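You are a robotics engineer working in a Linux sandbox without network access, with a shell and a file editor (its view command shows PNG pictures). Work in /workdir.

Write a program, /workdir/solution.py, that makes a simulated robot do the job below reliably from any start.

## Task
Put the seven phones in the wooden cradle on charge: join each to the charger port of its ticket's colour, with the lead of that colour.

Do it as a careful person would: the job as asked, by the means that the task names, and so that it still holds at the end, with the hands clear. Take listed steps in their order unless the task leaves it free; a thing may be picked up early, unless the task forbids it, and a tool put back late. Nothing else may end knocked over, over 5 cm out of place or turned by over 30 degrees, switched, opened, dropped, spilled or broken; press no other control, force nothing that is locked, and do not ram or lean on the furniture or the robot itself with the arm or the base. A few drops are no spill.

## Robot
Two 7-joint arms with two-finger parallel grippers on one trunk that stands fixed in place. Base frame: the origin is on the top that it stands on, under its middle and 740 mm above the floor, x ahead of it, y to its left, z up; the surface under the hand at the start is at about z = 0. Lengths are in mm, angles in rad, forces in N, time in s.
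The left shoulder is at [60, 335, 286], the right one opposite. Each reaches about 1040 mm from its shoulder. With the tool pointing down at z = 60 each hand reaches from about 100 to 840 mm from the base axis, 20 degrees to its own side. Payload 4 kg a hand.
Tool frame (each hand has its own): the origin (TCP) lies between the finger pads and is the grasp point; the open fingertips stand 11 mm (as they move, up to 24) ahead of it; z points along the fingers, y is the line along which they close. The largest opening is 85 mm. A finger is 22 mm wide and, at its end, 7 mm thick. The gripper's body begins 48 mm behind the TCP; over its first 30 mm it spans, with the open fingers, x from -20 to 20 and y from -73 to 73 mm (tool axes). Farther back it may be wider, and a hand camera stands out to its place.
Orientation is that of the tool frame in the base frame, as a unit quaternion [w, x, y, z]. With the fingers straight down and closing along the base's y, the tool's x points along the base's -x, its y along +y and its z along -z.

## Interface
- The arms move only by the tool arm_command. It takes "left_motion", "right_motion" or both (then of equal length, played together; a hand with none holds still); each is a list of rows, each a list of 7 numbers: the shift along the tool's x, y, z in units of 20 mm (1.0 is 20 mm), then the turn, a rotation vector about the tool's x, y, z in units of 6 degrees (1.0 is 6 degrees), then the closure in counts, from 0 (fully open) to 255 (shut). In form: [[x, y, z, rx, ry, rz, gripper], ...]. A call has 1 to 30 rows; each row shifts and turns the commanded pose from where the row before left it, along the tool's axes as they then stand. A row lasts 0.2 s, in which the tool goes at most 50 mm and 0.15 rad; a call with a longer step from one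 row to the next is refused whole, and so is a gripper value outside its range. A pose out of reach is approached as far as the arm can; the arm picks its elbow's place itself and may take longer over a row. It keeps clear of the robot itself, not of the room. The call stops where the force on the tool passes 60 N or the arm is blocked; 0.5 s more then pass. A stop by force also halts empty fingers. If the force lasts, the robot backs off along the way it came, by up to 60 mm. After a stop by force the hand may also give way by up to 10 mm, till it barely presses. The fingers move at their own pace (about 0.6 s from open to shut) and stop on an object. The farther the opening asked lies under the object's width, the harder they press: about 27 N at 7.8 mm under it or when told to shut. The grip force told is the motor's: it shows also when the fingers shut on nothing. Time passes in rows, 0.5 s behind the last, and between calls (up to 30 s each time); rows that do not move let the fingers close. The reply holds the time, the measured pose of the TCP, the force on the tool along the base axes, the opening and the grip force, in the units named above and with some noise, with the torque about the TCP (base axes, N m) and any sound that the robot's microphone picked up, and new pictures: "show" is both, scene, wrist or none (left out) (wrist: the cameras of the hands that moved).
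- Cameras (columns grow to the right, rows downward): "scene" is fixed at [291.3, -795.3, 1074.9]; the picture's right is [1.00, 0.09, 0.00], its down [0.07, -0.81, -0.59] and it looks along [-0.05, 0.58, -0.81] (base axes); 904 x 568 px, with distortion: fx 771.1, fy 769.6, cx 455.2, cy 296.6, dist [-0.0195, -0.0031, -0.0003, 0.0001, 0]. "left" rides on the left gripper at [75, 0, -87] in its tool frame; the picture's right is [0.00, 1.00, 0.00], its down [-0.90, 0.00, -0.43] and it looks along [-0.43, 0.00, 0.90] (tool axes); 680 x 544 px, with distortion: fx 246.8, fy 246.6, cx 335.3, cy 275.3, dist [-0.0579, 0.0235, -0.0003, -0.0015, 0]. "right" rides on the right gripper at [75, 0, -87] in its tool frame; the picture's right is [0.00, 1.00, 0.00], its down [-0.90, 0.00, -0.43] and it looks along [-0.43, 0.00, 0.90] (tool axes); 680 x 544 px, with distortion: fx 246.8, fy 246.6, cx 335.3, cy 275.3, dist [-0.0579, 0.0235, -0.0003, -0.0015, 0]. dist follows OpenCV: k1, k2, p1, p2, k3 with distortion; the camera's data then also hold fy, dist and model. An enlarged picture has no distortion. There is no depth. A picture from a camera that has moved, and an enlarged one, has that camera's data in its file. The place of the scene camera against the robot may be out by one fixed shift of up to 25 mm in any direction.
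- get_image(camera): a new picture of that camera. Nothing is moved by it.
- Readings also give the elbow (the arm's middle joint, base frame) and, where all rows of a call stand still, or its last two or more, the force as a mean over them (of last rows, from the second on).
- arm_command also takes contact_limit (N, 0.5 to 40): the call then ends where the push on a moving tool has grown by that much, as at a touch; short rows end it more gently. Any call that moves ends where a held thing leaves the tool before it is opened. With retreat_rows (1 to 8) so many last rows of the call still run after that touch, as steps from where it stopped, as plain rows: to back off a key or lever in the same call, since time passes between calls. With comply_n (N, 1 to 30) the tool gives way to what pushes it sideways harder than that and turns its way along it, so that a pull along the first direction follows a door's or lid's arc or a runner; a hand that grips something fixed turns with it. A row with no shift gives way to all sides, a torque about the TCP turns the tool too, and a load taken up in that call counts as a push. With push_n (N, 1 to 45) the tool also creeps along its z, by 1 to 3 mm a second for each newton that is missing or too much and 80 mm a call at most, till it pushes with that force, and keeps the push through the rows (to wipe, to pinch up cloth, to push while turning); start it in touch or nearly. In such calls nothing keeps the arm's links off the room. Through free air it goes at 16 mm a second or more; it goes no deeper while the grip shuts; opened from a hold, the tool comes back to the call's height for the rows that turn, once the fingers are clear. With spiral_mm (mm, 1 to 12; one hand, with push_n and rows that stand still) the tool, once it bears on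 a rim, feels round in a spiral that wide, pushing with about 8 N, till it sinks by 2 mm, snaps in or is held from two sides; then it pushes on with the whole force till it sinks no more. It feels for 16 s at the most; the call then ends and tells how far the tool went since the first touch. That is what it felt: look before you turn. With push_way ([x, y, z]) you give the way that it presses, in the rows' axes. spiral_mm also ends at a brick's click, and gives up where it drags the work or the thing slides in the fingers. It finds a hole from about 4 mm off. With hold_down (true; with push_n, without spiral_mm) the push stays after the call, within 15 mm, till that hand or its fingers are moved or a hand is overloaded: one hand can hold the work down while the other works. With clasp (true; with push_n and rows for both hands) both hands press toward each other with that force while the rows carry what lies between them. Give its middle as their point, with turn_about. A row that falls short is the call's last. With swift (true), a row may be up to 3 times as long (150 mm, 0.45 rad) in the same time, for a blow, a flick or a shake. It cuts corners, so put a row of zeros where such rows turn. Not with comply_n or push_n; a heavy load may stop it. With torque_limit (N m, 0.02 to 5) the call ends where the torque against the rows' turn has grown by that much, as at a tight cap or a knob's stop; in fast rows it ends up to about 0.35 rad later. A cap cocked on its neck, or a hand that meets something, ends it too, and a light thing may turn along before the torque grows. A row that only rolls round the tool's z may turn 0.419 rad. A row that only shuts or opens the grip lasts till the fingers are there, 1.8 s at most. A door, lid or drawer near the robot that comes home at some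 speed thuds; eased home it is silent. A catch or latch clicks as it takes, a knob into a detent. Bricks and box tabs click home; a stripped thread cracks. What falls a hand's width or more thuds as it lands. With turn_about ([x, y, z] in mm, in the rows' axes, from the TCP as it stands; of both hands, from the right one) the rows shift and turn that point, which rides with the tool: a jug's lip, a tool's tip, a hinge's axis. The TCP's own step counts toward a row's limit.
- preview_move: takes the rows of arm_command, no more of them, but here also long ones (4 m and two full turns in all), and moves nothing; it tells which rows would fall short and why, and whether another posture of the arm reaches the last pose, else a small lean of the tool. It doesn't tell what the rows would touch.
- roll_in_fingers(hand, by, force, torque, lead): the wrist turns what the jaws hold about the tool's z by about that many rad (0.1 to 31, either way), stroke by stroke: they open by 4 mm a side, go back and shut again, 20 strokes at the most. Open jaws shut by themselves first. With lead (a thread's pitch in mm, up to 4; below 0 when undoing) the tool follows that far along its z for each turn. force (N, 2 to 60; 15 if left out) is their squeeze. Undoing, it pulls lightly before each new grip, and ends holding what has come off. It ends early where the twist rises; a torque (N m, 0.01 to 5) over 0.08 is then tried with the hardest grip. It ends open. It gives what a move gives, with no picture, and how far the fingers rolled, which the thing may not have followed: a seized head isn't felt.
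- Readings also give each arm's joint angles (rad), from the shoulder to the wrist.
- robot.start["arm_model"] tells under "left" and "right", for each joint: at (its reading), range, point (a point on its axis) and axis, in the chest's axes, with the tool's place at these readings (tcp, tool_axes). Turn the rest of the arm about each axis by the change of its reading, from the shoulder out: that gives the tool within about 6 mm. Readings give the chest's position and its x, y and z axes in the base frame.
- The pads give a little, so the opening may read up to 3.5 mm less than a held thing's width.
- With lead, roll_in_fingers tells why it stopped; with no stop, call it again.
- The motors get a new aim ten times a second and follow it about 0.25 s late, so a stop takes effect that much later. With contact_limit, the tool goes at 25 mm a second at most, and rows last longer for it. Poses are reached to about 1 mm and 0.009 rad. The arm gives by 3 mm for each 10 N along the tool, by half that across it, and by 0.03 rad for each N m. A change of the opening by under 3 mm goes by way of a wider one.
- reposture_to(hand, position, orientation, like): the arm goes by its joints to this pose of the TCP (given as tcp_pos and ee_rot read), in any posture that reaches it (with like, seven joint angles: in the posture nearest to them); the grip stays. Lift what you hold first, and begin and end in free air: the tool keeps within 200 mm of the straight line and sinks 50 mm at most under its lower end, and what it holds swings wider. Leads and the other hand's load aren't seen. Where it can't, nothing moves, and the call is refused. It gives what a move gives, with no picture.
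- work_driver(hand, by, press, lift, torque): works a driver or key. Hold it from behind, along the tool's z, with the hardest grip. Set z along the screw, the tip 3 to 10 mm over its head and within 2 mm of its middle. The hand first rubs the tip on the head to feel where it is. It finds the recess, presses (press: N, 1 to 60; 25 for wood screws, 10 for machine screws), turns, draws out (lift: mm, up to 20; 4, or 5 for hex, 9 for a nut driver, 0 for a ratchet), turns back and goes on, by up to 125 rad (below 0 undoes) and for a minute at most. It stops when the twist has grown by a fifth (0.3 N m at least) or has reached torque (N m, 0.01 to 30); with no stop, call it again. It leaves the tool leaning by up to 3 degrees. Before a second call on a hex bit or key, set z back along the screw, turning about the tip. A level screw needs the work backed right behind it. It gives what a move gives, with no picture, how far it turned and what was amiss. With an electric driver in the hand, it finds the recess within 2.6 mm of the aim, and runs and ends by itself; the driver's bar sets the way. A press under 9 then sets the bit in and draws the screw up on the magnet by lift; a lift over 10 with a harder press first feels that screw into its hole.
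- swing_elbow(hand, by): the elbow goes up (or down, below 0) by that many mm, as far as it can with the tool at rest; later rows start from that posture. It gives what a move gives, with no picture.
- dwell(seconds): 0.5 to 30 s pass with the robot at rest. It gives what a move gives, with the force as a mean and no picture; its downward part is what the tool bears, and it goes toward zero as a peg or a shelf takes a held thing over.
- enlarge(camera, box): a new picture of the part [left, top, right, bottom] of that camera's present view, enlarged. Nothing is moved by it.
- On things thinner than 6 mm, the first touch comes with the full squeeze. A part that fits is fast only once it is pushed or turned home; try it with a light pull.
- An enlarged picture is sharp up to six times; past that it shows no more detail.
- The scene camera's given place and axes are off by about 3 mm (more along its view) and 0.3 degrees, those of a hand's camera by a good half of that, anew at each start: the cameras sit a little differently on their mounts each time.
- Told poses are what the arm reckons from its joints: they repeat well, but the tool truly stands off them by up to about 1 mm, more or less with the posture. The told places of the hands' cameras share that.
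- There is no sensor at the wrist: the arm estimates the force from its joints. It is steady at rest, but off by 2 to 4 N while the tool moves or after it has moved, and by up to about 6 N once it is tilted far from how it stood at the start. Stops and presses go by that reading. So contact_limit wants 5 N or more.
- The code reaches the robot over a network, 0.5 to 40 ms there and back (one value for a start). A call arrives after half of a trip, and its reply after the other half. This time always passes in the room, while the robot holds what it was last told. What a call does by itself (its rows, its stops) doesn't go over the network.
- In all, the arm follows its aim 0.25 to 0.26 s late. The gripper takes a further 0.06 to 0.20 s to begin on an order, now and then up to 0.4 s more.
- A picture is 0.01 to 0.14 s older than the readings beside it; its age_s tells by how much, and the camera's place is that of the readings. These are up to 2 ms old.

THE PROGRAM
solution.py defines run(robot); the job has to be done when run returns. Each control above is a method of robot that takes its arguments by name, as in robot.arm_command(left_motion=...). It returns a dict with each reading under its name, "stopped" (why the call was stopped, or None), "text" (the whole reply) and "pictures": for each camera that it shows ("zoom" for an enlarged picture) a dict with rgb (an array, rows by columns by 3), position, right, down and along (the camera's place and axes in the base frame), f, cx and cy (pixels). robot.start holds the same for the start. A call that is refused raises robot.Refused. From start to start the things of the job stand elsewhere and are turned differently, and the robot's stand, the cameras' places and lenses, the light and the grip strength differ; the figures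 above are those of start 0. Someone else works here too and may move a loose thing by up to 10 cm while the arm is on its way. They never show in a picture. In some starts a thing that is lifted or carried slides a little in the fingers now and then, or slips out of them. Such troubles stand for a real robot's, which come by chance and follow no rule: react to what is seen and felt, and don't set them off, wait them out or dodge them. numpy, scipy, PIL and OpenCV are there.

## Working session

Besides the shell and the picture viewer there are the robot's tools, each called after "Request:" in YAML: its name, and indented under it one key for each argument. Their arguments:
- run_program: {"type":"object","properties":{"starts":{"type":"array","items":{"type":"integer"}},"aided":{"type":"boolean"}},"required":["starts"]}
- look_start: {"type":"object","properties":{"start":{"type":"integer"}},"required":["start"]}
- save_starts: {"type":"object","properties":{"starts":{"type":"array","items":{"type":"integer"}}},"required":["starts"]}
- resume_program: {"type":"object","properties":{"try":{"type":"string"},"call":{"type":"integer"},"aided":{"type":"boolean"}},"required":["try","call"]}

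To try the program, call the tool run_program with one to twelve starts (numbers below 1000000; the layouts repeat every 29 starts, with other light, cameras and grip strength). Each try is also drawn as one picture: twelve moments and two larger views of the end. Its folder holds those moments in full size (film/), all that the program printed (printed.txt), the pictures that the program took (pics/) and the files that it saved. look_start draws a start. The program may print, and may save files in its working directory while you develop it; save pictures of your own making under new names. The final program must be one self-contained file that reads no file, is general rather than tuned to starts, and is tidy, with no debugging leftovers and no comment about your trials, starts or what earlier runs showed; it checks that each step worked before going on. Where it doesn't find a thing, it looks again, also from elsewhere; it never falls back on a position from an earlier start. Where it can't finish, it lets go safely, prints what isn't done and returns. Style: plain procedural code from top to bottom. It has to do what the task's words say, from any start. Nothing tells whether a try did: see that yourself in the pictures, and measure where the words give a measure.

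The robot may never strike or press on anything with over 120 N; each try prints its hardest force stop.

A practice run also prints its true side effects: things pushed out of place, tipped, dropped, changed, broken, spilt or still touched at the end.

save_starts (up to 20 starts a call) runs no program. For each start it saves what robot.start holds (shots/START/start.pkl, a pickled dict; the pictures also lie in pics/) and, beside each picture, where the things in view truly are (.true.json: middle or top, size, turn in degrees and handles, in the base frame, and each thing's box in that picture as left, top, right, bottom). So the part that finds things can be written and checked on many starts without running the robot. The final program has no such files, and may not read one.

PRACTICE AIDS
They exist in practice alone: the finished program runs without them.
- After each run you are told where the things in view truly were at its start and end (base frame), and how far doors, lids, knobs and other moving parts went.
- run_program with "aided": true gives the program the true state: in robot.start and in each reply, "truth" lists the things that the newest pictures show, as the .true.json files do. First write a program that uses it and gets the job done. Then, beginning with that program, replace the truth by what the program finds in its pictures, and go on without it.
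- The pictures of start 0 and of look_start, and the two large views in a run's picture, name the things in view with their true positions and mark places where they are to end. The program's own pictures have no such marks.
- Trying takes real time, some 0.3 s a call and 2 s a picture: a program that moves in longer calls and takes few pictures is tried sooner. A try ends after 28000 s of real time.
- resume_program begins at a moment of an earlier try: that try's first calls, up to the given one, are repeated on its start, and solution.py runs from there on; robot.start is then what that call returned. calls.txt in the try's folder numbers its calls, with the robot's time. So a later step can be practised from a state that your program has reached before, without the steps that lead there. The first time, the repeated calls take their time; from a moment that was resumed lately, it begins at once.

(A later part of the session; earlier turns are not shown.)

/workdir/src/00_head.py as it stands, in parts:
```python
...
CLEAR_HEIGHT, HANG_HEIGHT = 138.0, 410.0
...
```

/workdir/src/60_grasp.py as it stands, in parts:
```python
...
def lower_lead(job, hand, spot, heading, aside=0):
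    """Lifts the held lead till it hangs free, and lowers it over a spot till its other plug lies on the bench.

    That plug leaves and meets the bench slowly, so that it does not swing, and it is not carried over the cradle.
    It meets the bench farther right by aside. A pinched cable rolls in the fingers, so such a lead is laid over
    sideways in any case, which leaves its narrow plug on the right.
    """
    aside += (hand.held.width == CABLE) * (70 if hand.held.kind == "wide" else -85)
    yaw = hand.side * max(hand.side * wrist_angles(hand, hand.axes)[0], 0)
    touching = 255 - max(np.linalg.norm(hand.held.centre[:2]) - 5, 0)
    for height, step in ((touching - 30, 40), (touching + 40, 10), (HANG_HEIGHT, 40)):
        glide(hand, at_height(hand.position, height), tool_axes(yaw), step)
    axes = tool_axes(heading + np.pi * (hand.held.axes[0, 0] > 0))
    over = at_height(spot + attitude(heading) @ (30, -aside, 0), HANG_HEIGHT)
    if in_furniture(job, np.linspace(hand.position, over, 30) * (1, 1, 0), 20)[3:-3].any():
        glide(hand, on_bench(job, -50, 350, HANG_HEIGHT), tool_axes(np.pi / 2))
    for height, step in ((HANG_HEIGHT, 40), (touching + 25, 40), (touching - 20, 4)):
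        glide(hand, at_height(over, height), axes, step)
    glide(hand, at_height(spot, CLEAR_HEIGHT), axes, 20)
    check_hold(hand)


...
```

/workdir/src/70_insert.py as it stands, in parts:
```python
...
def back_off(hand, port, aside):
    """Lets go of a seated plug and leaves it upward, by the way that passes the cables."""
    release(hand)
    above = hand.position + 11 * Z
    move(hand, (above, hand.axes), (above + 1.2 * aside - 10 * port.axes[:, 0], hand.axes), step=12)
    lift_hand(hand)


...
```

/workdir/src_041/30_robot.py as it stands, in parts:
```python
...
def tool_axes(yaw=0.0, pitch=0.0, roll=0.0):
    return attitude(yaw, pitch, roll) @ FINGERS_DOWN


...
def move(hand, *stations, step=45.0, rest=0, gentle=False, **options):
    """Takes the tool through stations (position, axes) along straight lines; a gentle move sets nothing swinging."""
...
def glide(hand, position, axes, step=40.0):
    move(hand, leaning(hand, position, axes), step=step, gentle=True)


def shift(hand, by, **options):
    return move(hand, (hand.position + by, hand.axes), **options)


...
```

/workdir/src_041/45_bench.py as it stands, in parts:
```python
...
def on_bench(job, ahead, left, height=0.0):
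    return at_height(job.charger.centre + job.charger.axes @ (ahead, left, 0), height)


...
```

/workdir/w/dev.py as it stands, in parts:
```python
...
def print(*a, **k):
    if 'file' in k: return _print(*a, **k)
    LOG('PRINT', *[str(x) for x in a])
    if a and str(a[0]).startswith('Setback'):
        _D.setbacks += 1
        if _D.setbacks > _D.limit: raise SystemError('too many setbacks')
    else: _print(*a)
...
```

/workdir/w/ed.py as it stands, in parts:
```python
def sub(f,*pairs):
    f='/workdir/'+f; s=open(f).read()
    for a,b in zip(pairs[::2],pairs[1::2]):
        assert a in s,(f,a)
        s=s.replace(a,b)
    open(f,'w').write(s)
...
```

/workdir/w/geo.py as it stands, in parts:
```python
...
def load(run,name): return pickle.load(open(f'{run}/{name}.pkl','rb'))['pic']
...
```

```bash
cd /workdir; cat src/00_head.py src/30_robot.py src/90_run.py
```

```text
"""Joins seven phones to the charger ports of their tickets' colours, each with the lead of that colour.

The hand cameras find the two rows of ports. The leads are then taken from left to right: leads that are in the way
are laid aside, the wide plug goes into the charger and the narrow one into the phone. At the end each plug is looked
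at once more, and plugged in anew if it is not home.
"""
import itertools
from types import SimpleNamespace

import cv2
import numpy as np
from scipy.ndimage import gaussian_filter1d, label, maximum_filter, maximum_filter1d
from scipy.optimize import linear_sum_assignment
from scipy.spatial.transform import Rotation

COLOURS = ("red", "orange", "yellow", "green", "blue", "purple", "white")
# Middle hue, hue spread (degrees) and least saturation of each colour.
HUES = {"red": (-3, 16, 0.38), "orange": (27, 14, 0.42), "yellow": (57, 16, 0.4),
        "green": (124, 20, 0.46), "blue": (225, 17, 0.42), "purple": (277, 30, 0.3)}
# The bench top's ratio of blue to red in a picture without a colour cast.
BENCH_BLUENESS = 1.26
BENCH = len(COLOURS) + 1

# Lengths are in mm. A plug has a coloured body (length, width, height) with a metal tip ahead of it.
BODY = {"wide": np.array([23.0, 16.0, 8.0]), "narrow": np.array([23.0, 12.5, 6.0])}
TIP = {"wide": 9.0, "narrow": 6.5}
ROUNDING = 1.6
# The opening that the fingers read with a cable pinched between them.
CABLE = 3.0
# A lead springs into a U; laid down gently, its narrow plug comes to lie this far to the right of the wide one.
SPREAD = 56.0
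# The rows of ports: pitch, height, light frame (width, height), and the colour marks on top
# (height, distance behind the port, least and greatest area).
ROWS = {"wide": SimpleNamespace(pitch=50.0, height=26.0, frame=(13.8, 6.2), top=40.5, behind=12.5, area=(380, 850)),
        "narrow": SimpleNamespace(pitch=76.0, height=72.5, frame=(10.4, 4.6), top=79.0, behind=25.0, area=(900, 3000))}

FINGERS_DOWN = np.diag([-1.0, 1.0, -1.0])
SHOULDER = np.array([60.0, 335.0, 286.0])
REACH, WRIST = (250.0, 722.0), 305.0
FINGERTIP = 23.9
# The hand's bulk at some heights over the fingertips: ahead, behind, beside the opening, height.
GRIPPER = ((11, 11, 7, 0), (11, 11, 14, 10), (19, 19, 22, 38), (22, 22, 45, 66), (45, 100, 45, 110), (55, 55, 45, 300))
CAMERA = np.array([75.0, 0.0, -87.5])
CLEAR_HEIGHT, HANG_HEIGHT = 138.0, 410.0
# So far above a grip the fingers pass over the plug.
HOVER = 12.0
X, Y, Z = np.eye(3)
# So many steps are spent on one lead at the most.
STEPS = 24

# In the charger's frame (ahead of its face, left of its middle): the room between the walls, and the
# charger and the cradle as boxes (near side, half width, top).
ROOM = np.array([300.0, 555.0])
FURNITURE = ((0.0, 200.0, 41.0), (60.0, 285.0, 95.0))


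class Setback(Exception):
    """A step did not work out."""


# ---------------------------------------------------------------- moving and looking

def tool_axes(yaw=0.0, pitch=0.0, roll=0.0):
    return attitude(yaw, pitch, roll) @ FINGERS_DOWN


def new_hand(robot, name):
    side = 1 if name == "left" else -1
    hand = SimpleNamespace(robot=robot, name=name, side=side, shoulder=SHOULDER * (1, side, 1), grip=0, held=None,
                           lens=robot.start["pictures"][name], camera_error=np.zeros(3), balance=np.ones(3),
                           elbow_limit=np.inf, doubts_seats=False)
    take_readings(hand, robot.start)
    return hand


def take_readings(hand, reply):
    w, x, y, z = reply[hand.name + "_ee_rot"]
    hand.axes = Rotation.from_quat([x, y, z, w]).as_matrix()
    hand.position = np.array(reply[hand.name + "_tcp_pos"], float)
    hand.force = np.array(reply[hand.name + "_force"], float)
    hand.joints = reply[hand.name + "_joint angles"]
    hand.elbow = reply[hand.name + "_elbow"]
    hand.width = reply[hand.name + "_grip_width"]
    hand.doubts_seats |= "pop" in reply["text"]


def play(hand, rows, **options):
    """Plays rows in as many calls as they need; only a move that feels for a touch may be stopped."""
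    for first in range(0, len(rows), 30):
        reply = hand.robot.arm_command(**{hand.name + "_motion": rows[first:first + 30]}, **options)
        take_readings(hand, reply)
        if reply["stopped"] and not options:
            raise Setback(reply["stopped"])
        if reply["stopped"]:
            break
        if hand.elbow[1] > hand.elbow_limit and hand.position[2] > 60:
            take_readings(hand, hand.robot.swing_elbow(hand=hand.name, by=120))
    return reply


def still_rows(hand, count):
    return [[0, 0, 0, 0, 0, 0, hand.grip]] * count


def wrist_angles(hand, axes, about=1.9):
    """Yaw, pitch and roll of the tool; the wrist turns far outward and little inward, so the yaw is counted so."""
    yaw, pitch, roll = angles_of(axes @ FINGERS_DOWN)
    return np.array([hand.side * (about + wrapped(hand.side * yaw - about)), pitch, roll])


def move(hand, *stations, step=45.0, rest=0, gentle=False, **options):
    """Takes the tool through stations (position, axes) along straight lines; a gentle move sets nothing swinging."""
    rows, position, axes = [], hand.position, hand.axes
    angles = wrist_angles(hand, axes, 2.6 - hand.joints[6])
    for goal, goal_axes in stations:
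        goal_angles = wrist_angles(hand, goal_axes)
        count = int(max(np.linalg.norm(goal - position) / step, np.linalg.norm(goal_angles - angles) / 0.125)) + 1
        shares = np.convolve(np.ones(count), [1, 2, 3, 4, 4, 3, 2, 1] if gentle else [20]) / (20 * count)
        for share, done in zip(shares, np.cumsum(shares)):
            next_axes = tool_axes(*(angles + done * (goal_angles - angles)))
            turn = Rotation.from_matrix(axes.T @ next_axes).as_rotvec()
            stride = share * (goal - position) @ axes
            rows.append([*(stride / 20).tolist(), *(np.degrees(turn) / 6).tolist(), hand.grip])
            axes = next_axes
        position, angles = goal, goal_angles
    return play(hand, rows + still_rows(hand, rest), **options)


def in_reach(hand, position, axes=FINGERS_DOWN):
    return REACH[0] < np.linalg.norm(position - WRIST * axes[:, 2] - hand.shoulder) < REACH[1]


def leaning(hand, position, axes):
    """A station at the position, with the tool tilted as far as the arm needs to get there."""
    out = position - hand.shoulder
    hinge = np.cross(out, Z) * np.sign(np.linalg.norm(out[:2]) - np.mean(REACH))
    for tilt in np.arange(0, 0.8, 0.05):
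        tilted = Rotation.from_rotvec(tilt * hinge / np.linalg.norm(hinge)).as_matrix() @ axes
        if in_reach(hand, position, tilted):
            break
    return position, tilted


def glide(hand, position, axes, step=40.0):
    move(hand, leaning(hand, position, axes), step=step, gentle=True)


def shift(hand, by, **options):
    return move(hand, (hand.position + by, hand.axes), **options)


def set_opening(hand, width):
    """Chooses the opening for the rows to come."""
    hand.grip = int(round(np.clip(255 * (1 - width / 85), 0, 255)))


def work_fingers(hand, width):
    set_opening(hand, width)
    play(hand, still_rows(hand, 3))


def at_height(position, height):
    return np.array([position[0], position[1], height], float)


def travel(hand, position, axes, **options):
    """Goes to a pose by way of a height that clears everything on the bench."""
    stations = [(np.asarray(position, float), axes)]
    if position[2] < CLEAR_HEIGHT:
        stations.insert(0, (at_height(position, CLEAR_HEIGHT), axes))
    if hand.position[2] < CLEAR_HEIGHT - 5:
        stations.insert(0, (at_height(hand.position, CLEAR_HEIGHT), hand.axes))
    return move(hand, *stations, **options)


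def take_home_posture(hand):
    """Brings the arm to a posture with the elbow up, from which the wrist turns freely over the bench."""
    if hand.position[2] < CLEAR_HEIGHT + 60:
        move(hand, (at_height(hand.position, CLEAR_HEIGHT + 100), hand.axes))
    take_readings(hand, hand.robot.reposture_to(hand=hand.name, position=[400, hand.side * 200, 260],
                                                orientation=[0, 0, 1, 0], like=[0, 0.3, -0.4, 1.7, 0.1, 1.2, 2.7]))


def prepared(hand, pic):
    pic["position"] = pic["position"] - hand.axes @ hand.camera_error
    add_colours(pic, hand.balance)
    return pic


def look(hand):
    return prepared(hand, hand.robot.get_image(camera=hand.name)["pictures"][hand.name])


def look_at(hand, point, span):
    """An enlarged picture of the hand's camera, about span mm wide at the given point."""
    x, y, z = hand.axes.T
    view = dict(hand.lens, position=hand.position + hand.axes @ (CAMERA - hand.camera_error),
                right=y, down=-0.903 * x - 0.43 * z, along=0.903 * z - 0.43 * x)
    whole = np.array(hand.lens["rgb"].shape[1::-1])
    size = whole * min(span * pixels_per_mm(view, point) / whole[0], 1)
    corner = np.clip(project(view, point) - size / 2, 0, whole - size)
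    box = [int(v) for v in (*corner, *(corner + size))]
    return prepared(hand, hand.robot.enlarge(camera=hand.name, box=box)["pictures"]["zoom"])


# ---------------------------------------------------------------- the job

def side_of(job, colour, kind):
    return from_charger(job, job.ports[colour, kind].centre)[1]


def loose_ends(job, colour):
    return [kind for kind in BODY if (colour, kind) not in job.seated]


def landing_side(job, colour):
    """How far left of the charger's middle a lead's free plug is to lie: to the right of all that is plugged in."""
    port = side_of(job, colour, "wide")
    return max(min([port - 75] + [side_of(job, *key) - 100 for key in job.seated if key[0] != colour]), port - 125)


def lead_in_the_way(job, bench, colour):
    """A loose lead that has to be put aside before this one is plugged in, or None."""
    loose = [other for other in COLOURS if len(loose_ends(job, other)) == 2 and job.leads[other].put_aside < 3]
    ahead, left, _ = np.moveaxis(from_charger(job, bench.points), -1, 0)
    ends = [side_of(job, colour, kind) for kind in BODY]
    needed = (ahead > -200) & (left > min(landing_side(job, colour), *ends) - 35) & (left < max(ends) + 35)
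    blockers = [other for other in loose if other != colour and (bench.leads[other] & needed).sum() > 40]
    blockers.sort(key=lambda other: -left[bench.leads[other]].mean())
    return next((top for other in blockers + [colour] if (top := topmost(bench, other, loose)) != colour), None)


def guesses_on(bench, colour, kind="wide"):
    guesses = distinct(plugs_in_mask(bench.leads[colour], bench.points, colour), 0.5)
    return sorted(guesses, key=lambda guess: -guess.score - 0.15 * (guess.kind == kind))


def take_lead(job, colour, guesses, hand=None, goal=None):
    """Looks closely at the places where plugs of a lead are thought to lie, and takes the best grip there."""
    taker, best, looked = None, None, []
    while guesses and len(looked) < 4:
        spot = guesses[0].centre
        looker = hand or hand_for(job, spot, goal)
        use_hand(job, looker)
        pics = close_views(job, looker, spot, angles_of(guesses[0].axes)[0])
        plugs = plugs_in_views(job, pics, colour, spot)
        grip = plan_grip(job, looker, plugs, clutter_in_views(job, pics, spot), spot)
        if grip and (best is None or grip.score > best.score):
            taker, best = looker, grip
        if best and best.room > 0 and best.held.width == BODY[loose_ends(job, colour)[0]][1]:
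            break
        looked.append(spot)
        guesses = [guess for guess in plugs + guesses if all(off_view(guess.centre, place) for place in looked)]
    if best is None:
        raise Setback(f"no plug of the {colour} lead was found that can be gripped")
    if taker is not looker:
        use_hand(job, taker)
    set_opening(taker, best.opening)
    travel(taker, best.position + best.aside + 48 * Z, best.axes)
    take_grip(job, taker, best)
    draw_out(job, taker, best.aside)
    job.leads[colour].twisted &= best.held.width != CABLE
    return taker


def lay_aside(job, hand, ahead):
    """Lays the held lead crosswise on the free bench to the left of the cradle."""
    way = 1 if hand.held.axes[0, 0] < 0 else -1
    end = 1 if hand.held.kind == "wide" else -1
    spread = SPREAD + 24 * (hand.held.width == CABLE)
    spot = on_bench(job, min(ahead - way * end * spread / 2, ROOM[0] - 80), 405 + way * (75 - abs(hand.held.centre[0])))
    lower_lead(job, hand, spot, way * np.pi / 2 + 0.1 * end)
    put_down(hand)


def lay_out(job, hand, ahead):
    """Lays the held lead where its wide plug can be gripped well: aside, or beside its port.

    It goes beside its port where aside does not suit, and now and then anyway, so that a bad lie is not repeated.
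    """
    if hand.side > 0 and ahead is not None and hand.held.axes[0, 0] < 0 and job.leads[hand.held.colour].steps % 5:
        lay_aside(job, hand, ahead)
    else:
        side = landing_side(job, hand.held.colour) + 25 - SPREAD * (hand.held.kind == "narrow")
        lower_lead(job, hand, on_bench(job, -50 - abs(hand.held.centre[0]), side), 0)
        put_down(hand)


def plug_lies_near(hand, spot):
    """Whether the held lead ends near a spot, to the right of the strand that hangs from the hand."""
    points = grid(spot, X, Y, np.arange(-70, 62.0), np.arange(-70, 95.0))
    mask = grown(labels_at(look_at(hand, spot, 190), points) == number_of(hand.held.colour), 1.5)
    strands = (mask[:, 1:] > mask[:, :-1]).sum(1)
    beside = (strands > 1) & mask[:, :120].any(1)
    return beside.sum() > 20 and not beside[-3:].all()


def start_lead(job, bench, colour):
    """Takes a lead up; if it is held well by its wide plug, lays the rest down beside the port and plugs that in."""
    lead, landing = job.leads[colour], landing_side(job, colour)
    lane = on_bench(job, -60, landing + SPREAD)
    hand = take_lead(job, colour, guesses_on(bench, colour), goal=lane)
    if hand.held.ready and hand.held.kind == "wide":
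        lower_lead(job, hand, lane, 0, aside=55 * (lead.lowered > 1))
        lead.twisted = lead.lowered < 4 and not plug_lies_near(hand, on_bench(job, -70, landing - 12, 3))
        lead.lowered += 1
        if not lead.twisted and plug_in(job, hand):
            return
    lay_out(job, hand, free_strip(job, bench, colour))


def landing_place(job, colour):
    return SimpleNamespace(centre=on_bench(job, -55, landing_side(job, colour), 3), axes=attitude(-0.4))


def plug_or_put_down(job, hand):
    """Plugs the held end of a lead in, or else lays it where it can be gripped better."""
    if not (hand.held.ready and plug_in(job, hand)):
        landing = landing_place(job, hand.held.colour)
        spot = landing.centre - abs(hand.held.centre[0]) * landing.axes[:, 0]
        travel(hand, *leaning(hand, at_height(spot, CLEAR_HEIGHT), landing.axes @ hand.held.axes.T))
        put_down(hand)


def finish_lead(job, colour, kind, search):
    """Takes up the end of a lead that is still loose, where it was laid or wherever it is found, and plugs it in."""
    guesses = (guesses_on(map_bench(job), colour, kind) if search else []) + [landing_place(job, colour)]
    plug_or_put_down(job, take_lead(job, colour, guesses, goal=job.ports[colour, kind].centre))


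def work_on(job, colour):
    """Takes the next step with a lead."""
    lead, loose = job.leads[colour], loose_ends(job, colour)
    lead.steps += 1
    if len(loose) == 2:
        lead.tries, bench = 0, map_bench(job)
        blocker = lead_in_the_way(job, bench, colour)
        ahead = free_strip(job, bench, blocker) if blocker else None
        if ahead is None:
            start_lead(job, bench, colour)
        else:
            job.leads[blocker].put_aside += 1
            lay_aside(job, take_lead(job, blocker, guesses_on(bench, blocker), hand=job.hands[0]), ahead)
    elif lead.tries < 4:
        lead.tries += 1
        finish_lead(job, colour, loose[0], search=lead.tries > 1)
    else:
        ahead = free_strip(job, map_bench(job), colour)
        lay_out(job, unplug(job, colour, next(kind for kind in BODY if kind not in loose)), ahead)


def check_seat(job, colour, kind):
    """Tells whether a plug that was pushed home still is; if it seems not to be, plugs it in anew."""
    gap = stands_out(job, colour, kind)
    if gap:
        job.leads[colour].tries = 1
        plug_or_put_down(job, unplug(job, colour, kind, gap))
    return not gap


def check_seats(job):
    for hand in job.hands:
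        hand.doubts_seats = False
    return all([attempt(job, check_seat, *key) for key in sorted(job.seated, key=lambda key: -side_of(job, *key))])


def let_go(job):
    """After a setback: sets down what a hand still holds, and lifts the hands off."""
    for hand in job.hands:
        try:
            if holds(hand):
                put_down(hand)
            elif hand.grip == 255:
                release(hand)
            if hand.position[2] < CLEAR_HEIGHT - 5:
                lift_hand(hand)
        except job.setbacks as setback:
            print("Setback:", setback)


def attempt(job, step, *details):
    """Runs a step and returns its result; after a setback it lets go and returns None."""
    try:
        return step(job, *details)
    except job.setbacks as setback:
        print("Setback:", setback)
        let_go(job)
    return None


def survey(job):
    for hand in job.hands:
        take_home_posture(hand)
    for hand in job.hands:
        calibrate_camera(hand)
    job.ports = find_ports(job.hands)
    wide = [port for (_, kind), port in job.ports.items() if kind == "wide"]
    job.charger = SimpleNamespace(centre=np.mean([port.centre for port in wide], 0), axes=wide[0].axes)
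    job.hands[0].elbow_limit = on_bench(job, 0, ROOM[1] - 75)[1]


def run(robot):
    job = SimpleNamespace(hands=[new_hand(robot, name) for name in ("left", "right")], charger=None, seated=set(),
                          missed=[], setbacks=(Setback, robot.Refused, ValueError),
                          leads={colour: SimpleNamespace(steps=0, tries=0, lowered=0, put_aside=0, twisted=False)
                                 for colour in COLOURS})
    for _ in range(3):
        if job.charger is None:
            attempt(job, survey)
    order = sorted(COLOURS, key=lambda colour: -side_of(job, colour, "wide")) if job.charger else []
    for _ in range(4):
        while waiting := [colour for colour in order if loose_ends(job, colour) and job.leads[colour].steps < STEPS]:
            attempt(job, work_on, waiting[0])
            if any(hand.doubts_seats for hand in job.hands):
                check_seats(job)
        if check_seats(job):
            break
    attempt(job, rest_hands)
    for colour in COLOURS:
        for kind in loose_ends(job, colour):
            print(f"Not done: the {kind} plug of the {colour} lead is not in its port.")
```

```bash
cd /workdir; cat w/lg.py; ls -d */ | head -50; ls tries 2>/dev/null | tail -30; cat src/45_bench.py | head -60
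```

```text
import sys,re,glob
# usage: lg.py run [-s summary | from to]   run may be a prefix such as 016
def c(l):
    l=re.sub(r' +',' ',l); l=re.sub(r' t\d+ ',' ',l,count=1); l=l.replace('score=','s').replace('A(3, 3), ','').replace('plugs_in_views','seen').replace('look_at_held','held').replace('measure_port','port').replace('[ ','[').replace(' ]',']')
    l=re.sub(r'(\d+\.\d)\d+(?=[ \]])',r'\1',l); l=re.sub(r'stopped in row \d+ \(\w+ hand\): ','STOP ',l); l=l.replace('position=','').replace('opening=','o').replace('width=','w').replace('ready=','r')
    return l[:230]
run=sys.argv[1]
if len(sys.argv)==2:
    for d in sorted(glob.glob(f'/workdir/runs/{run}*')):
        out=[]
        for l in open(d+'/log.txt'):
            n=l.split()[0]; m=re.search(r'>(lay_aside|start_lead|finish_lead|lay_out|unplug|pinch\w*|reseat) *(\w*) *(\w*)',l)
            if m: out.append(n[1:]+':'+{'lay_aside':'P','start_lead':'S','finish_lead':'F','lay_out':'LAY','unplug':'UNPLUG'}.get(m[1],m[1])+m[2][:2])
            elif 'PRINT' in l: out.append('!'+n[1:]+' '+l.split('PRINT')[1].strip().replace('Setback: ','').replace('the ','')[:70]+'!')
            elif 'lead_in_the_way' in l and 'None' not in l: out.append('['+l.split()[-1][:2]+']')
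            elif 'plug_lies_near  = False' in l: out.append('TWIST')
            elif 'picked w' in l and float(l.split()[-1])<10: out.append('pinch')
            elif 'spiral' in l or 'felt' in l: out.append('spiral')
            elif 'plug_in  = False' in l: out.append('NOFIT')
            elif re.search('pop|thud|leant|blocked|left the|slip',l): out.append('{'+n[1:]+' '+re.search('pop|thud|leant|blocked|left the|slip',l)[0]+'}')
            elif 'END' in l: out.append(l.strip())
        print(d.split('_')[-1],' '.join(out)); print()
else:
    a,b=int(sys.argv[2]),int(sys.argv[3])
    for l in open(f'/workdir/runs/{run}/log.txt'):
        if a<=int(l.split()[0][1:])<=b and not re.search(r' scene|>plug_in|= None$|map_bench',l.rstrip()): print(c(l.rstrip()))
pics/
runs/
shots/
src/
src_016/
src_019b/
src_022/
src_025/
src_026/
src_031/
src_032/
src_035/
src_041/
src_old/
start0/
w/


# ---------------------------------------------------------------- the bench round the charger

def on_bench(job, ahead, left, height=0.0):
    return at_height(job.charger.centre + job.charger.axes @ (ahead, left, 0), height)


def from_charger(job, points):
    """How far points lie ahead of the charger's face and left of its middle, and their height."""
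    return (points - at_height(job.charger.centre, 0)) @ job.charger.axes


def in_furniture(job, points, margin=2.0):
    ahead, left, height = np.moveaxis(from_charger(job, points), -1, 0)
    boxes = [(ahead > near - margin) & (np.abs(left) < half + margin) & (height < top + margin)
             for near, half, top in FURNITURE]
    return np.any([*boxes, ahead > ROOM[0], left > ROOM[1]], 0)


def hand_for(job, *places):
    """The hand that has the shorter reach to the farthest of the places."""
    return min(job.hands, key=lambda hand: max(np.linalg.norm(place - hand.shoulder) for place in places))


def rest_hands(job, but=None):
    for hand in job.hands:
        place = np.array([310.0, 330.0, 260.0] if hand.side > 0 else [250.0, -520.0, 260.0])
        if hand is not but and np.linalg.norm(hand.position - place) > 30:
            travel(hand, place, tool_axes(yaw=hand.side * 1.3))


def use_hand(job, hand):
    """Gets the other hand out of this one's way, and this one's elbow up."""
    rest_hands(job, but=hand)
    if abs(hand.joints[2]) > 0.75:
        take_home_posture(hand)


def tool_yaw(job, hand, spot, heading):
    """A yaw at which the fingers close across a heading, without the elbow swinging out to the wall."""
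    room = (ROOM[1] - 35 - hand.side * from_charger(job, spot)[1]) / 300
    least = max(0.35 - np.arcsin(np.clip(room, -1, 1)), -1.0)
    return hand.side * max(least - 0.3 + (hand.side * heading - least + 0.3) % np.pi, least)


def close_views(job, hand, spot, heading):
    """Three enlarged pictures of a spot; the last is taken with the fingers right above it."""
    axes = attitude(tool_yaw(job, hand, spot, heading))
    pics = []
    set_opening(hand, 85)
    for ahead, sides in ((65, (50, -50)), (0, (0,))):
        corners = [spot + axes @ (ahead + a, side + b, 0) for a in (-45, 45) for b in (-80, 80) for side in sides]
        excess = np.maximum(from_charger(job, np.array(corners))[:, :2].max(0) - ROOM, 0)
        for side in sides:
            place = spot + axes @ (ahead, hand.side * side, 0) - job.charger.axes[:, :2] @ excess
            place = at_height(place, CLEAR_HEIGHT + max(spot[2] - 20, 0))
            travel(hand, *leaning(hand, place, axes @ FINGERS_DOWN), rest=1)
            pics.append(look_at(hand, spot, 150))
    return pics
```

```bash
cd /workdir; ls runs | grep -E "041_start193|035_start167|031_start135"; python3 w/lg.py 041_start193 428 440; ls runs/041_start193 | head; sed -n 430,440p runs/041_start193/calls.txt | cut -c1-300
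```

```text
031_start135
035_start167
041_start193
#428 move right [366.9 -258.4 25.3] F [0.1 2.2 -0.7] w 23.60
#429 picked w 16.00
#435 move right [307. 257.6 413.9] F [-2.2 -26. 0.3] w 16.40
calls.txt
film
film.png
log.txt
pics
printed.txt
rec.pkl
solution.py
430 749.7 s arm_command
431 752.6 s arm_command
432 755.9 s arm_command
433 758.5 s arm_command
434 765.0 s arm_command
435 767.1 s arm_command
436 773.6 s arm_command
437 776.3 s arm_command
438 779.1 s arm_command
439 783.4 s arm_command
440 786.5 s arm_command
```

```bash
cd /workdir; cat w/dev.py | head -80; python3 - <<'E'
import pickle
r=pickle.load(open('/workdir/runs/041_start193/rec.pkl','rb'))
print(type(r), len(r))
try:
    print(r[0].keys() if hasattr(r[0],'keys') else type(r[0]))
except Exception as e: print(e, list(r)[:10])
E
```

```text
# ================= DEV ONLY =================
from builtins import print as _print
import pickle as _pickle, copy as _copy, time as _time
_D = SimpleNamespace(n=0, clock=0.0, log=open('log.txt', 'w'), rec=open('rec.pkl', 'wb'), depth=0, wall=470, setbacks=0, limit=10, steps=16, truth=None)
np.set_printoptions(precision=2, suppress=True, linewidth=200)
def _lite(v, d=0):
        if 'rgb' in v: return {k: x for k, x in v.items() if not (isinstance(x, np.ndarray) and x.size > 20)}
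        if 'pictures' in v: return {k: x for k, x in v.items() if k in ('stopped', 'clock')}
        return {k: _lite(x, d+1) for k, x in v.items()}
    if isinstance(v, SimpleNamespace):
        return SimpleNamespace(**{k: _lite(x, d+1) for k, x in vars(v).items() if k not in ('robot', 'lens', 'bare', 'setbacks') and not (k == 'leads' and hasattr(v, 'bare')) and not (isinstance(x, np.ndarray) and x.size > 30000) and not callable(x)})
    if isinstance(v, (list, tuple)): return type(v)(_lite(x, d+1) for x in v)
    if callable(v): return None
    return v
def _short(v):
        if 'rgb' in v: return 'pic%s' % v.get('n')
        if 'pictures' in v: return 'reply(%s)' % v['stopped']
        return '{%d}' % len(v)
    if isinstance(v, SimpleNamespace):
        if hasattr(v, 'side'): return v.name
        if hasattr(v, 'hands'): return 'job'
        if hasattr(v, 'bare'): return ''
        out = []
        for k, x in vars(v).items():
            if k == 'axes' and x is not None:
                a = x if x[2, 2] > -0.5 else FINGERS_DOWN @ x
                out.append('ypr' + str(np.degrees(angles_of(a)).round(1)))
            elif k in ('colour', 'kind', 'centre'): out.append(_short(x))
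            else: out.append(k + '=' + _short(x))
        return '<' + ' '.join(out) + '>'
    if isinstance(v, (list, tuple)):
        return '[%d]' % len(v) if len(v) > 4 else '(' + ', '.join(_short(x) for x in v) + ')'
    if isinstance(v, np.ndarray): return str(v) if v.size <= 4 else 'A%s' % (v.shape,)
    if isinstance(v, (float, np.floating)): return '%.2f' % v
    return str(v)
def LOG(*a):
    print('#%d t%.0f' % (_D.n, _D.clock), '  ' * _D.depth, *[x if isinstance(x, str) else _short(x) for x in a], file=_D.log, flush=True)
def _watch(name):
    f = globals().get(name)
    if f is None: return
    def g(*a, **k):
        before, n0 = _copy.deepcopy(_lite(a)), _D.n
        args = ' '.join(_short(x) for x in a if not (isinstance(x, SimpleNamespace) and hasattr(x, 'hands')))
        if name in _OUTER: LOG('>' + name, args)
        if name == 'work_on' and a[0].leads[a[1]].steps >= _D.steps: raise SystemError('too many steps')
        _D.depth += 1
        try: r = f(*a, **k)
        finally: _D.depth -= 1
        if name == 'look_at_held': LOG(name, a[0].held, r)
        elif name == 'map_bench': LOG(name)
        elif name == 'take_grip': LOG('picked w', a[1].width)
        elif name == 'seat_gap': LOG(name, a[2], a[3], r)
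        else: LOG(name, '' if name in _OUTER or name in _NOARGS else args, '=', r)
        if name == 'find_ports': _D.wall = r['red', 'wide'].centre[1] + 500
        _pickle.dump((name, n0, _D.n, before, _lite(r)), _D.rec); _D.rec.flush()
        return r
    globals()[name] = g
_OUTER = ('work_on', 'lay_aside', 'start_lead', 'finish_lead', 'lay_out', 'unplug', 'plug_in')
_NOARGS = ('fit_fingers', 'fit_row', 'measure_port', 'plugs_in_views', 'plan_grip', 'find_ports', 'map_bench', 'lead_in_the_way', 'free_strip', 'guesses_on', 'take_grip', 'way_past_cables', 'plug_lies_near')
for _n in _NOARGS + _OUTER + ('look_at_held', 'seat_gap'): _watch(_n)
def print(*a, **k):
    if 'file' in k: return _print(*a, **k)
    LOG('PRINT', *[str(x) for x in a])
    if a and str(a[0]).startswith('Setback'):
        _D.setbacks += 1
        if _D.setbacks > _D.limit: raise SystemError('too many setbacks')
    else: _print(*a)
_prepared = prepared
def prepared(hand, pic):
    pic.update(n=_D.n, balance=hand.balance, hand=hand.name, tcp=hand.position, tool=hand.axes, width=hand.width)
    _pickle.dump(('pic', _D.n, _D.n, None, _lite(dict(pic, position=pic['position'] - hand.axes @ hand.camera_error))), _D.rec)
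    return _prepared(hand, pic)
class _Robot:
    def __init__(self, robot): self.r, self.start, self.Refused = robot, robot.start, robot.Refused
    def __getattr__(self, name):
        def call(**k):
<class 'tuple'> 5
<class 'str'>
```

```bash
cd /workdir; sed -n 80,120p w/dev.py; cat w/arm.py | head -40; ls runs/041_start193/film; ls runs/041_start193/pics | sed -n '/^04[2-4]/p' | head -20
```

```text
        def call(**k):
            _D.n += 1
            r = getattr(self.r, name)(**k)
            _D.clock = r.get('clock', _D.clock)
            h = 'left' if 'left_motion' in k else 'right'
            extra = [l for l in r['text'].split('\n') if l.strip() and not l.startswith(('left', 'right', 'chest', 'clock', 'stops so far', 'hardest press'))]
            if name == 'arm_command' and (r['stopped'] or extra or 'contact_limit' in k or 'push_n' in k or np.linalg.norm(r[h + '_force']) > 8):
                LOG('move', h, np.array(r[h + '_tcp_pos']), 'F', np.array(r[h + '_force']), 'w', r[h + '_grip_width'], ' | '.join(extra).replace('the force on the tool changed by as much as was asked','limit').split('; the commanded')[0][:200])
            if name == 'swing_elbow' or name == 'arm_command' and h == 'left' and r['left_elbow'][1] > _D.wall - 20: LOG('ELBOW', name, 'rel %.0f' % (r['left_elbow'][1] - _D.wall + 500), np.array(r['left_elbow']), np.array(r['left_tcp_pos']), 'j7', r['left_joint angles'][6], extra if name == 'swing_elbow' else '')
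            if name == 'arm_command' and r[h + '_elbow'][2] < 330: LOG('LOWELBOW', h, np.array(r[h + '_elbow']), np.array(r[h + '_tcp_pos']))
            return r
        return call
def DEV_SNAP(job):
    job.hands[0].robot.get_image(camera='scene'); LOG('scene')
_run = run
def run(robot):
    t = _time.time()
    try: _run(_Robot(robot)); robot.enlarge(camera='scene', box=[400, 60, 760, 400])
    except SystemError as e: _print(e)
    finally: LOG('END real', _time.time() - t, 'cpu', _time.process_time())
from lib import *
from scipy.optimize import least_squares
S0=pickle.load(open('/workdir/shots/3/start.pkl','rb')); AM=S0['arm_model']
def joints(side):
    m=AM[side]; return [dict(at=a,point=p,axis=x) for a,p,x in zip(m['at'],m['point'],m['axis'])]
def fk(side,q):
    m=AM[side]; J=joints(side); R=np.eye(3); t=np.zeros(3); pts=[]
    for j,a in zip(J,q):
        p=np.array(j['point'],float); r=Rotation.from_rotvec(np.array(j['axis'],float)*(a-j['at'])).as_matrix()
        pts.append(R@p+t); t=t+R@(p-r@p); R=R@r
    ta=m['tool_axes']; ta=np.array([ta[k] for k in 'xyz']).T if isinstance(ta,dict) else np.array(ta).T
    c=np.array([0,0,285.8])
    return R@np.array(m['tcp'],float)+t+c, R@ta, np.array(pts)+c
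def ik(side,p,R,ey,q0=None):
    q0=np.array([j['at'] for j in joints(side)]) if q0 is None else q0
    def res(q):
        a,b,pts=fk(side,q); return np.r_[a-p,300*Rotation.from_matrix(b.T@R).as_rotvec(),pts[3][1]-ey,0.01*(q-q0)]
    r=least_squares(res,q0); return r.x,np.abs(r.fun[:7]).max(),fk(side,r.x)[2][3]
if __name__=='__main__':
    for sd in ('left','right'): print(S0[sd+'_tcp_pos'],fk(sd,S0[sd+'_joint angles'])[0],S0[sd+'_joint angles'],S0[sd+'_elbow'])
    for p,yaw in [((360,300,120),0),((228,330,240),0.3),((411,326,120),0),((344,281,25),0.1),((300,400,25),0),((300,400,25),0.5),((300,200,240),0),((380,180,50),0),((380,50,50),0),((455,305,95),0)]:
        print(p,yaw,[(ey,round(ik('left',np.array(p,float),tool_axes(yaw),ey)[0][6],2)) for ey in (250,335,400,450,500,550)])
00_0s.png
01_37s.png
02_75s.png
03_116s.png
04_165s.png
05_236s.png
06_368s.png
07_512s.png
08_669s.png
09_783s.png
10_918s.png
11_1021s.png
```

```bash
cd /workdir; sed -n 60,120p src/45_bench.py; python3 - <<'E'
import json,glob
ys=[]
for s in range(29):
    f=glob.glob(f'/workdir/shots/{s}/**/*scene*.true.json',recursive=True)
    if not f: continue
    t=json.load(open(f[0]))
    items=t if isinstance(t,list) else t.get('things',t)
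    for it in (items if isinstance(items,list) else items.values()):
        n=str(it.get('name'))
        if 'charger' in n and 'port' not in n:
            ys.append((s,n,it.get('middle') or it.get('top'))); break
print(ys)
E
```

```text
    return pics


def thin_parts(mask):
    """The parts of a mask with 1 mm cells that can be pieces of a lead."""
    _, parts, stats, _ = cv2.connectedComponentsWithStats(np.uint8(mask))
    keep = stats[:, cv2.CC_STAT_AREA] > 160
    keep[parts[cv2.distanceTransform(np.uint8(mask), cv2.DIST_L2, 5) > 16]] = False
    keep[parts[:, 0]] = False
    return keep[parts] & mask


def map_bench(job):
    """Looks down on the bench; returns level points 1 mm apart, which of them are bare and which show each lead."""
    hand = job.hands[0]
    use_hand(job, hand)
    set_opening(hand, 85)
    points = grid(on_bench(job, 0, 0, 3), X, Y, np.arange(-370, ROOM[0] + 10), np.arange(-390, ROOM[1]))
    labels, distances = [], []
    for ahead, left, yaw in ((40, 400, np.pi / 2), (-150, 150, 0), (-150, -150, 0)):
        spot = on_bench(job, ahead, left)
        travel(hand, *leaning(hand, spot + attitude(yaw) @ (45, 0, 330), tool_axes(yaw)), rest=1)
        labels.append(labels_at(look_at(hand, spot, 580), points))
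        distances.append(np.abs((points - spot) @ attitude(yaw) / (232, 290, 1e3)).max(2))
    labels = np.choose(np.argmin(distances, 0), labels) * ~in_furniture(job, points)
    return SimpleNamespace(points=points, bare=labels == BENCH,
                           leads={colour: thin_parts(labels == number_of(colour)) for colour in COLOURS})


def grown(mask, by):
    return cv2.distanceTransform(np.uint8(~mask), cv2.DIST_L2, 5) <= by


def lies_over(bench, upper, lower):
    """Whether one lead hides a stretch of another."""
    bridge = grown(bench.leads[upper], 3) & grown(bench.leads[lower], 14)
    pieces, joined = (cv2.connectedComponents(np.uint8(mask))[0]
                      for mask in (bench.leads[lower], bench.leads[lower] | bridge))
    return joined < pieces


def topmost(bench, colour, loose):
    """The loose lead that has to be lifted first to free the one of this colour."""
    passed = [colour]
    while uppers := [upper for upper in loose if upper not in passed and lies_over(bench, upper, passed[-1])]:
        passed.append(uppers[0])
    return passed[-1]


def free_strip(job, bench, colour):
    """How far ahead there is room for a lead to lie crosswise, left of the cradle; None if there is none."""
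    ahead, left, _ = np.moveaxis(from_charger(job, bench.points), -1, 0)
    taken = ~(bench.bare | grown(bench.leads[colour], 6)) & (left > 305) & (left < 520)
    taken = cv2.morphologyEx(np.uint8(taken), cv2.MORPH_OPEN, np.ones((2, 2), np.uint8)).sum(1) > 4
    middles = ahead[:, len(left[0]) // 2]
    room = np.array([np.abs(middles[taken] - middle).min(initial=99) for middle in middles])
    room *= [middle < ROOM[0] - 64 and in_reach(job.hands[0], on_bench(job, middle - 36, 470, FINGERTIP))
             for middle in middles]
    return middles[room >= min(room.max(), 50)].max() if room.max() > 32 else None
[]
```

```bash
cd /workdir; ls shots/3 shots/3/pics; python3 - <<'E'
import json,glob
f=glob.glob('/workdir/shots/3/**/*.true.json',recursive=True); print(f)
t=json.load(open(f[0])); print(str(t)[:900])
E
```

```text
shots/3:
pics
start.pkl

shots/3/pics:
000_left.json
000_left.png
000_left.true.json
000_right.json
000_right.png
000_right.true.json
000_scene.json
000_scene.png
000_scene.true.json
['/workdir/shots/3/pics/000_scene.true.json', '/workdir/shots/3/pics/000_right.true.json', '/workdir/shots/3/pics/000_left.true.json']
{'time_s': 0.0, 'things': [{'name': 'blue charging lead', 'centre': [217.0, 124.0, 2.0], 'corners': [[151.0, 121.0, 2.0], [288.0, 90.0, 4.0], [296.0, 129.0, 4.0], [157.0, 152.0, 2.0]], 'top_z': 4.0, 'box': [407, 419, 502, 527]}, {'name': 'blue wide plug', 'centre': [315.0, 125.0, 4.0], 'size': [16.0, 8.0, 41.0], 'yaw': -101.0, 'tilt': 90, 'foot_top_z': [0.0, 9.0], 'box': [387, 409, 410, 437]}, {'name': 'blue narrow plug', 'centre': [306.0, 86.0, 4.0], 'size': [12.0, 7.0, 38.0], 'yaw': -101.0, 'tilt': 90, 'foot_top_z': [0.0, 7.0], 'box': [416, 397, 437, 421]}, {'name': 'yellow charging lead', 'centre': [255.0, 251.0, 2.0], 'corners': [[189.0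, 259.0, 2.0], [193.0, 228.0, 2.0], [333.0, 239.0, 4.0], [328.0, 279.0, 4.0]], 'top_z': 4.0, 'box': [293, 476, 407, 564]}, {'name': 'yellow wide plug', 'centre': [348.0, 281.0, 4.0], 'size': [16.0, 8.0, 41.0], 'yaw': -84.0, 'tilt': 90, 'foot_top_z': [0
```

```bash
cd /workdir; python3 - <<'E'
import json,glob,re,pickle
import numpy as np
out={}
for f in sorted(glob.glob('/workdir/runs/0[34]*/log.txt')):
    s=int(f.split('start')[1].split('/')[0].split('_')[0])
    try:
        with open(f.replace('log.txt','rec.pkl'),'rb') as fh:
            while True:
                r=pickle.load(fh)
                if r[0]=='find_ports':
                    c=np.mean([p.centre for (col,k),p in r[4].items() if k=='wide'],0); out[s%29]=c.round(); break
    except Exception as e: pass
for k in sorted(out): print(k,out[k],end='; ')
E
grep -h "move right" runs/0[34]*/log.txt | python3 -c "
import sys,re
import numpy as np
for l in sys.stdin:
    m=re.findall(r'\[([^\]]*)\]',l)
    p=np.array(m[0].split(),float); f=np.array(m[1].split(),float)
    if p[2]>130 and np.linalg.norm(f)>9: print(l.strip()[:120])
" | head -30
echo; grep -h "move left" runs/0[34]*/log.txt | python3 -c "
import sys,re
import numpy as np
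for l in sys.stdin:
    m=re.findall(r'\[([^\]]*)\]',l)
    p=np.array(m[0].split(),float); f=np.array(m[1].split(),float)
    if p[2]>130 and np.linalg.norm(f)>10: print(l.strip()[:120])
" | head -30
```

```text
0 [400. -20.  26.]; 3 [399.  30.  26.]; 5 [350. -69.  26.]; 6 [400.  30.  26.]; 7 [400. -70.  26.]; 8 [400. -20.  26.]; 10 [400.  30.  26.]; 11 [399.  31.  26.]; 12 [400.  30.  26.]; 13 [351.  80.  26.]; 14 [400. 131.  26.]; 15 [399. -20.  26.]; 16 [351.  80.  26.]; 17 [399. -70.  26.]; 18 [401.  29.  26.]; 19 [350. -20.  26.]; 20 [349. -69.  26.]; 21 [399.  80.  26.]; 22 [351. -71.  26.]; 23 [399.  30.  26.]; 24 [400.  30.  26.]; 25 [351.  30.  26.]; 26 [399.  30.  26.]; 27 [401.  30.  26.]; 28 [400.  30.  26.]; #432 t765      move right [312.7 256.3 413.2] F [ -0.4 -29.1   7.8] w 16.10
#432 t762      move right [306.4 249.1 415.2] F [ -2.3 -17.6  -0.1] w 16.00
#591 t1013      move right [302.3 249.4 412.4] F [ -0.3 -18.1   2.6] w 15.90
#564 t989      move right [303.3 249.5 410.3] F [ -3.  -16.1   1.1] w 15.90
#435 t767      move right [307.  257.6 413.9] F [ -2.2 -26.    0.3] w 16.40
```

```bash
cd /workdir; cp -r src src_048; cat w/ed.py; python3 - <<'E'
import sys; sys.path.insert(0,'w')
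from ed import sub
sub('src/60_grasp.py', """        glide(hand, on_bench(job, -50, 350, HANG_HEIGHT), tool_axes(np.pi / 2))""",
"""        glide(hand, on_bench(job, -50, hand.side * 350, HANG_HEIGHT), tool_axes(np.pi / 2 * (hand.side > 0)))""")
sub('src/70_insert.py', """    above = hand.position + 11 * Z
    move(hand, (above, hand.axes), (above + 1.2 * aside - 10 * port.axes[:, 0], hand.axes), step=12)
""", """    shift(hand, 13 * Z, step=12)
    shift(hand, 1.2 * aside - 10 * port.axes[:, 0], step=12)
""")
sub('src/45_bench.py', """    for hand in job.hands:
        place = np.array([310.0, 330.0, 260.0] if hand.side > 0 else [250.0, -520.0, 260.0])
""", """    \"\"\"Takes the hands out to the sides; the left one stays clear of the wall.\"\"\"
    left = 330.0 + (max(job.charger.centre[1], 0) if job.charger else 0)
    for hand in job.hands:
        place = np.array([310.0, left, 260.0] if hand.side > 0 else [250.0, -520.0, 260.0])
""")
E
diff -r src src_048; python3 w/unused.py; w/build.sh
```

```text
def sub(f,*pairs):
    f='/workdir/'+f; s=open(f).read()
    for a,b in zip(pairs[::2],pairs[1::2]):
        assert a in s,(f,a)
        s=s.replace(a,b)
    open(f,'w').write(s)
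def between(f,a,b,new):
    f='/workdir/'+f; s=open(f).read(); i=s.index(a); j=s.index(b,i+1) if b else len(s)
    open(f,'w').write(s[:i]+new+s[j:])
diff -r src/45_bench.py src_048/45_bench.py
27,28d26
<     """Takes the hands out to the sides; the left one stays clear of the wall."""
<     left = 330.0 + (max(job.charger.centre[1], 0) if job.charger else 0)
30c28
<         place = np.array([310.0, left, 260.0] if hand.side > 0 else [250.0, -520.0, 260.0])
---
>         place = np.array([310.0, 330.0, 260.0] if hand.side > 0 else [250.0, -520.0, 260.0])
diff -r src/60_grasp.py src_048/60_grasp.py
173c173
<         glide(hand, on_bench(job, -50, hand.side * 350, HANG_HEIGHT), tool_axes(np.pi / 2 * (hand.side > 0)))
---
>         glide(hand, on_bench(job, -50, 350, HANG_HEIGHT), tool_axes(np.pi / 2))
diff -r src/70_insert.py src_048/70_insert.py
60,61c60,61
<     shift(hand, 13 * Z, step=12)
<     shift(hand, 1.2 * aside - 10 * port.axes[:, 0], step=12)
---
>     above = hand.position + 11 * Z
>     move(hand, (above, hand.axes), (above + 1.2 * aside - 10 * port.axes[:, 0], hand.axes), step=12)
unused {'run'}
long []
1489 solution.py
```

```bash
cd /workdir; grep -H "move " runs/04[0-5]*/log.txt runs/03[0-9]*/log.txt | python3 -c "
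import sys,re
import numpy as np
n=0
for l in sys.stdin:
    m=re.findall(r'\[([^\]]*)\]',l)
    try: p=np.array(m[0].split(),float); f=np.array(m[1].split(),float)
    except: continue
    if (abs(f[1])>14 or abs(f[2])>22 or abs(f[0])>30): print(re.sub(' +',' ',l.strip().replace('runs/','').replace('/log.txt',''))[:150]); n+=1
print(n)
" | tail -50
```

```text
041_start193:#435 t767 move right [307. 257.6 413.9] F [ -2.2 -26. 0.3] w 16.40
041_start193:#537 t946 move left [ 338.8 -177.8 50.8] F [ 0.5 30.4 0.9] w 25.20
031_start135:#432 t765 move right [312.7 256.3 413.2] F [ -0.4 -29.1 7.8] w 16.10
031_start138:#432 t762 move right [306.4 249.1 415.2] F [ -2.3 -17.6 -0.1] w 16.00
032_start167:#591 t1013 move right [302.3 249.4 412.4] F [ -0.3 -18.1 2.6] w 15.90
035_start167:#564 t989 move right [303.3 249.5 410.3] F [ -3. -16.1 1.1] w 15.90
6
```

```bash
cd /workdir; python3 w/lg.py 041_start193 505 545; sed -n 533,539p runs/041_start193/calls.txt
```

```text
#507 seen = (<green narrow [617.3 461.7 3.5] ypr[81.6 -0.7 -3.7] s0.59>, <green wide [555.6 462.4 3.8] ypr[90.4 -0.3 -2.2] s0.57>)
#507 plan_grip = <[557.1 457.4 24.7] ypr[-90.4 -0. 0.] o23.0 held=<green wide w16.0 rTrue [-5. 0. 20.7] ypr[0. -0. 0.]> room=-3.5 s1.01>
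#513 seen = (<green narrow [616.9 461.8 3.7] ypr[81.4 -0.7 -4.2] s0.68>, <green wide [555.2 462.4 4.1] ypr[90.8 3.4 -1.7] s0.59>)
#513 plan_grip = <[555.2 457.4 24.7] ypr[-90.8 -0. 0.] o23.0 held=<green wide w16.0 rTrue [-5. 0. 20.7] ypr[0. -0. 0.]> room=2.5 s7.20>
#515 move left [554.3 457.3 24.5] F [1.2 1.3 -0.2] w 22.90
#516 picked w 16.00
#526 plug_lies_near = True
#529 way_past_cables = [0.1 -31.5 -0.]
#531 held <green wide w16.0 rTrue [-4.6 0.8 20.6] ypr[0. -0. 0.]> pic531
#531 port = ([350.1 -170.1 26.], 0.85)
#533 move left [330.4 -170.3 44.8] F [-11.6 1.8 -1.6] w 16.00
#534 move left [332.8 -169.2 44.8] F [1. -0.2 -0.9] w 16.0 the left tool went since the first touch: [2.4, 1.3, 0.1] | heard: snap | STOP it sank and bears again, or is held from two sides
#535 move left [334.4 -169.2 45.1] F [-15. 5.6 5.4] w 16.00
#537 move left [338.8 -177.8 50.8] F [0.5 30.4 0.9] w 25.20
#538 plug_in = True
#538 >work_on green
#538 >finish_lead green narrow
#545 seen = (<green narrow [293.3 -298.3 2.9] ypr[-34.3 0.8 -1.9] s0.65>)
#545 plan_grip = <[291.1 -296.8 25.6] ypr[34.3 -5.7 0.] o19.5 held=<green narrow w12.5 rTrue [-4.8 0. 22.3] ypr[0. 5.7 -0.]> room=2.5 s5.20>
533 934.1 s arm_command
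534 941.1 s arm_command
535 942.6 s arm_command
536 944.5 s arm_command
537 946.5 s arm_command
538 948.6 s arm_command
539 952.5 s arm_command
```

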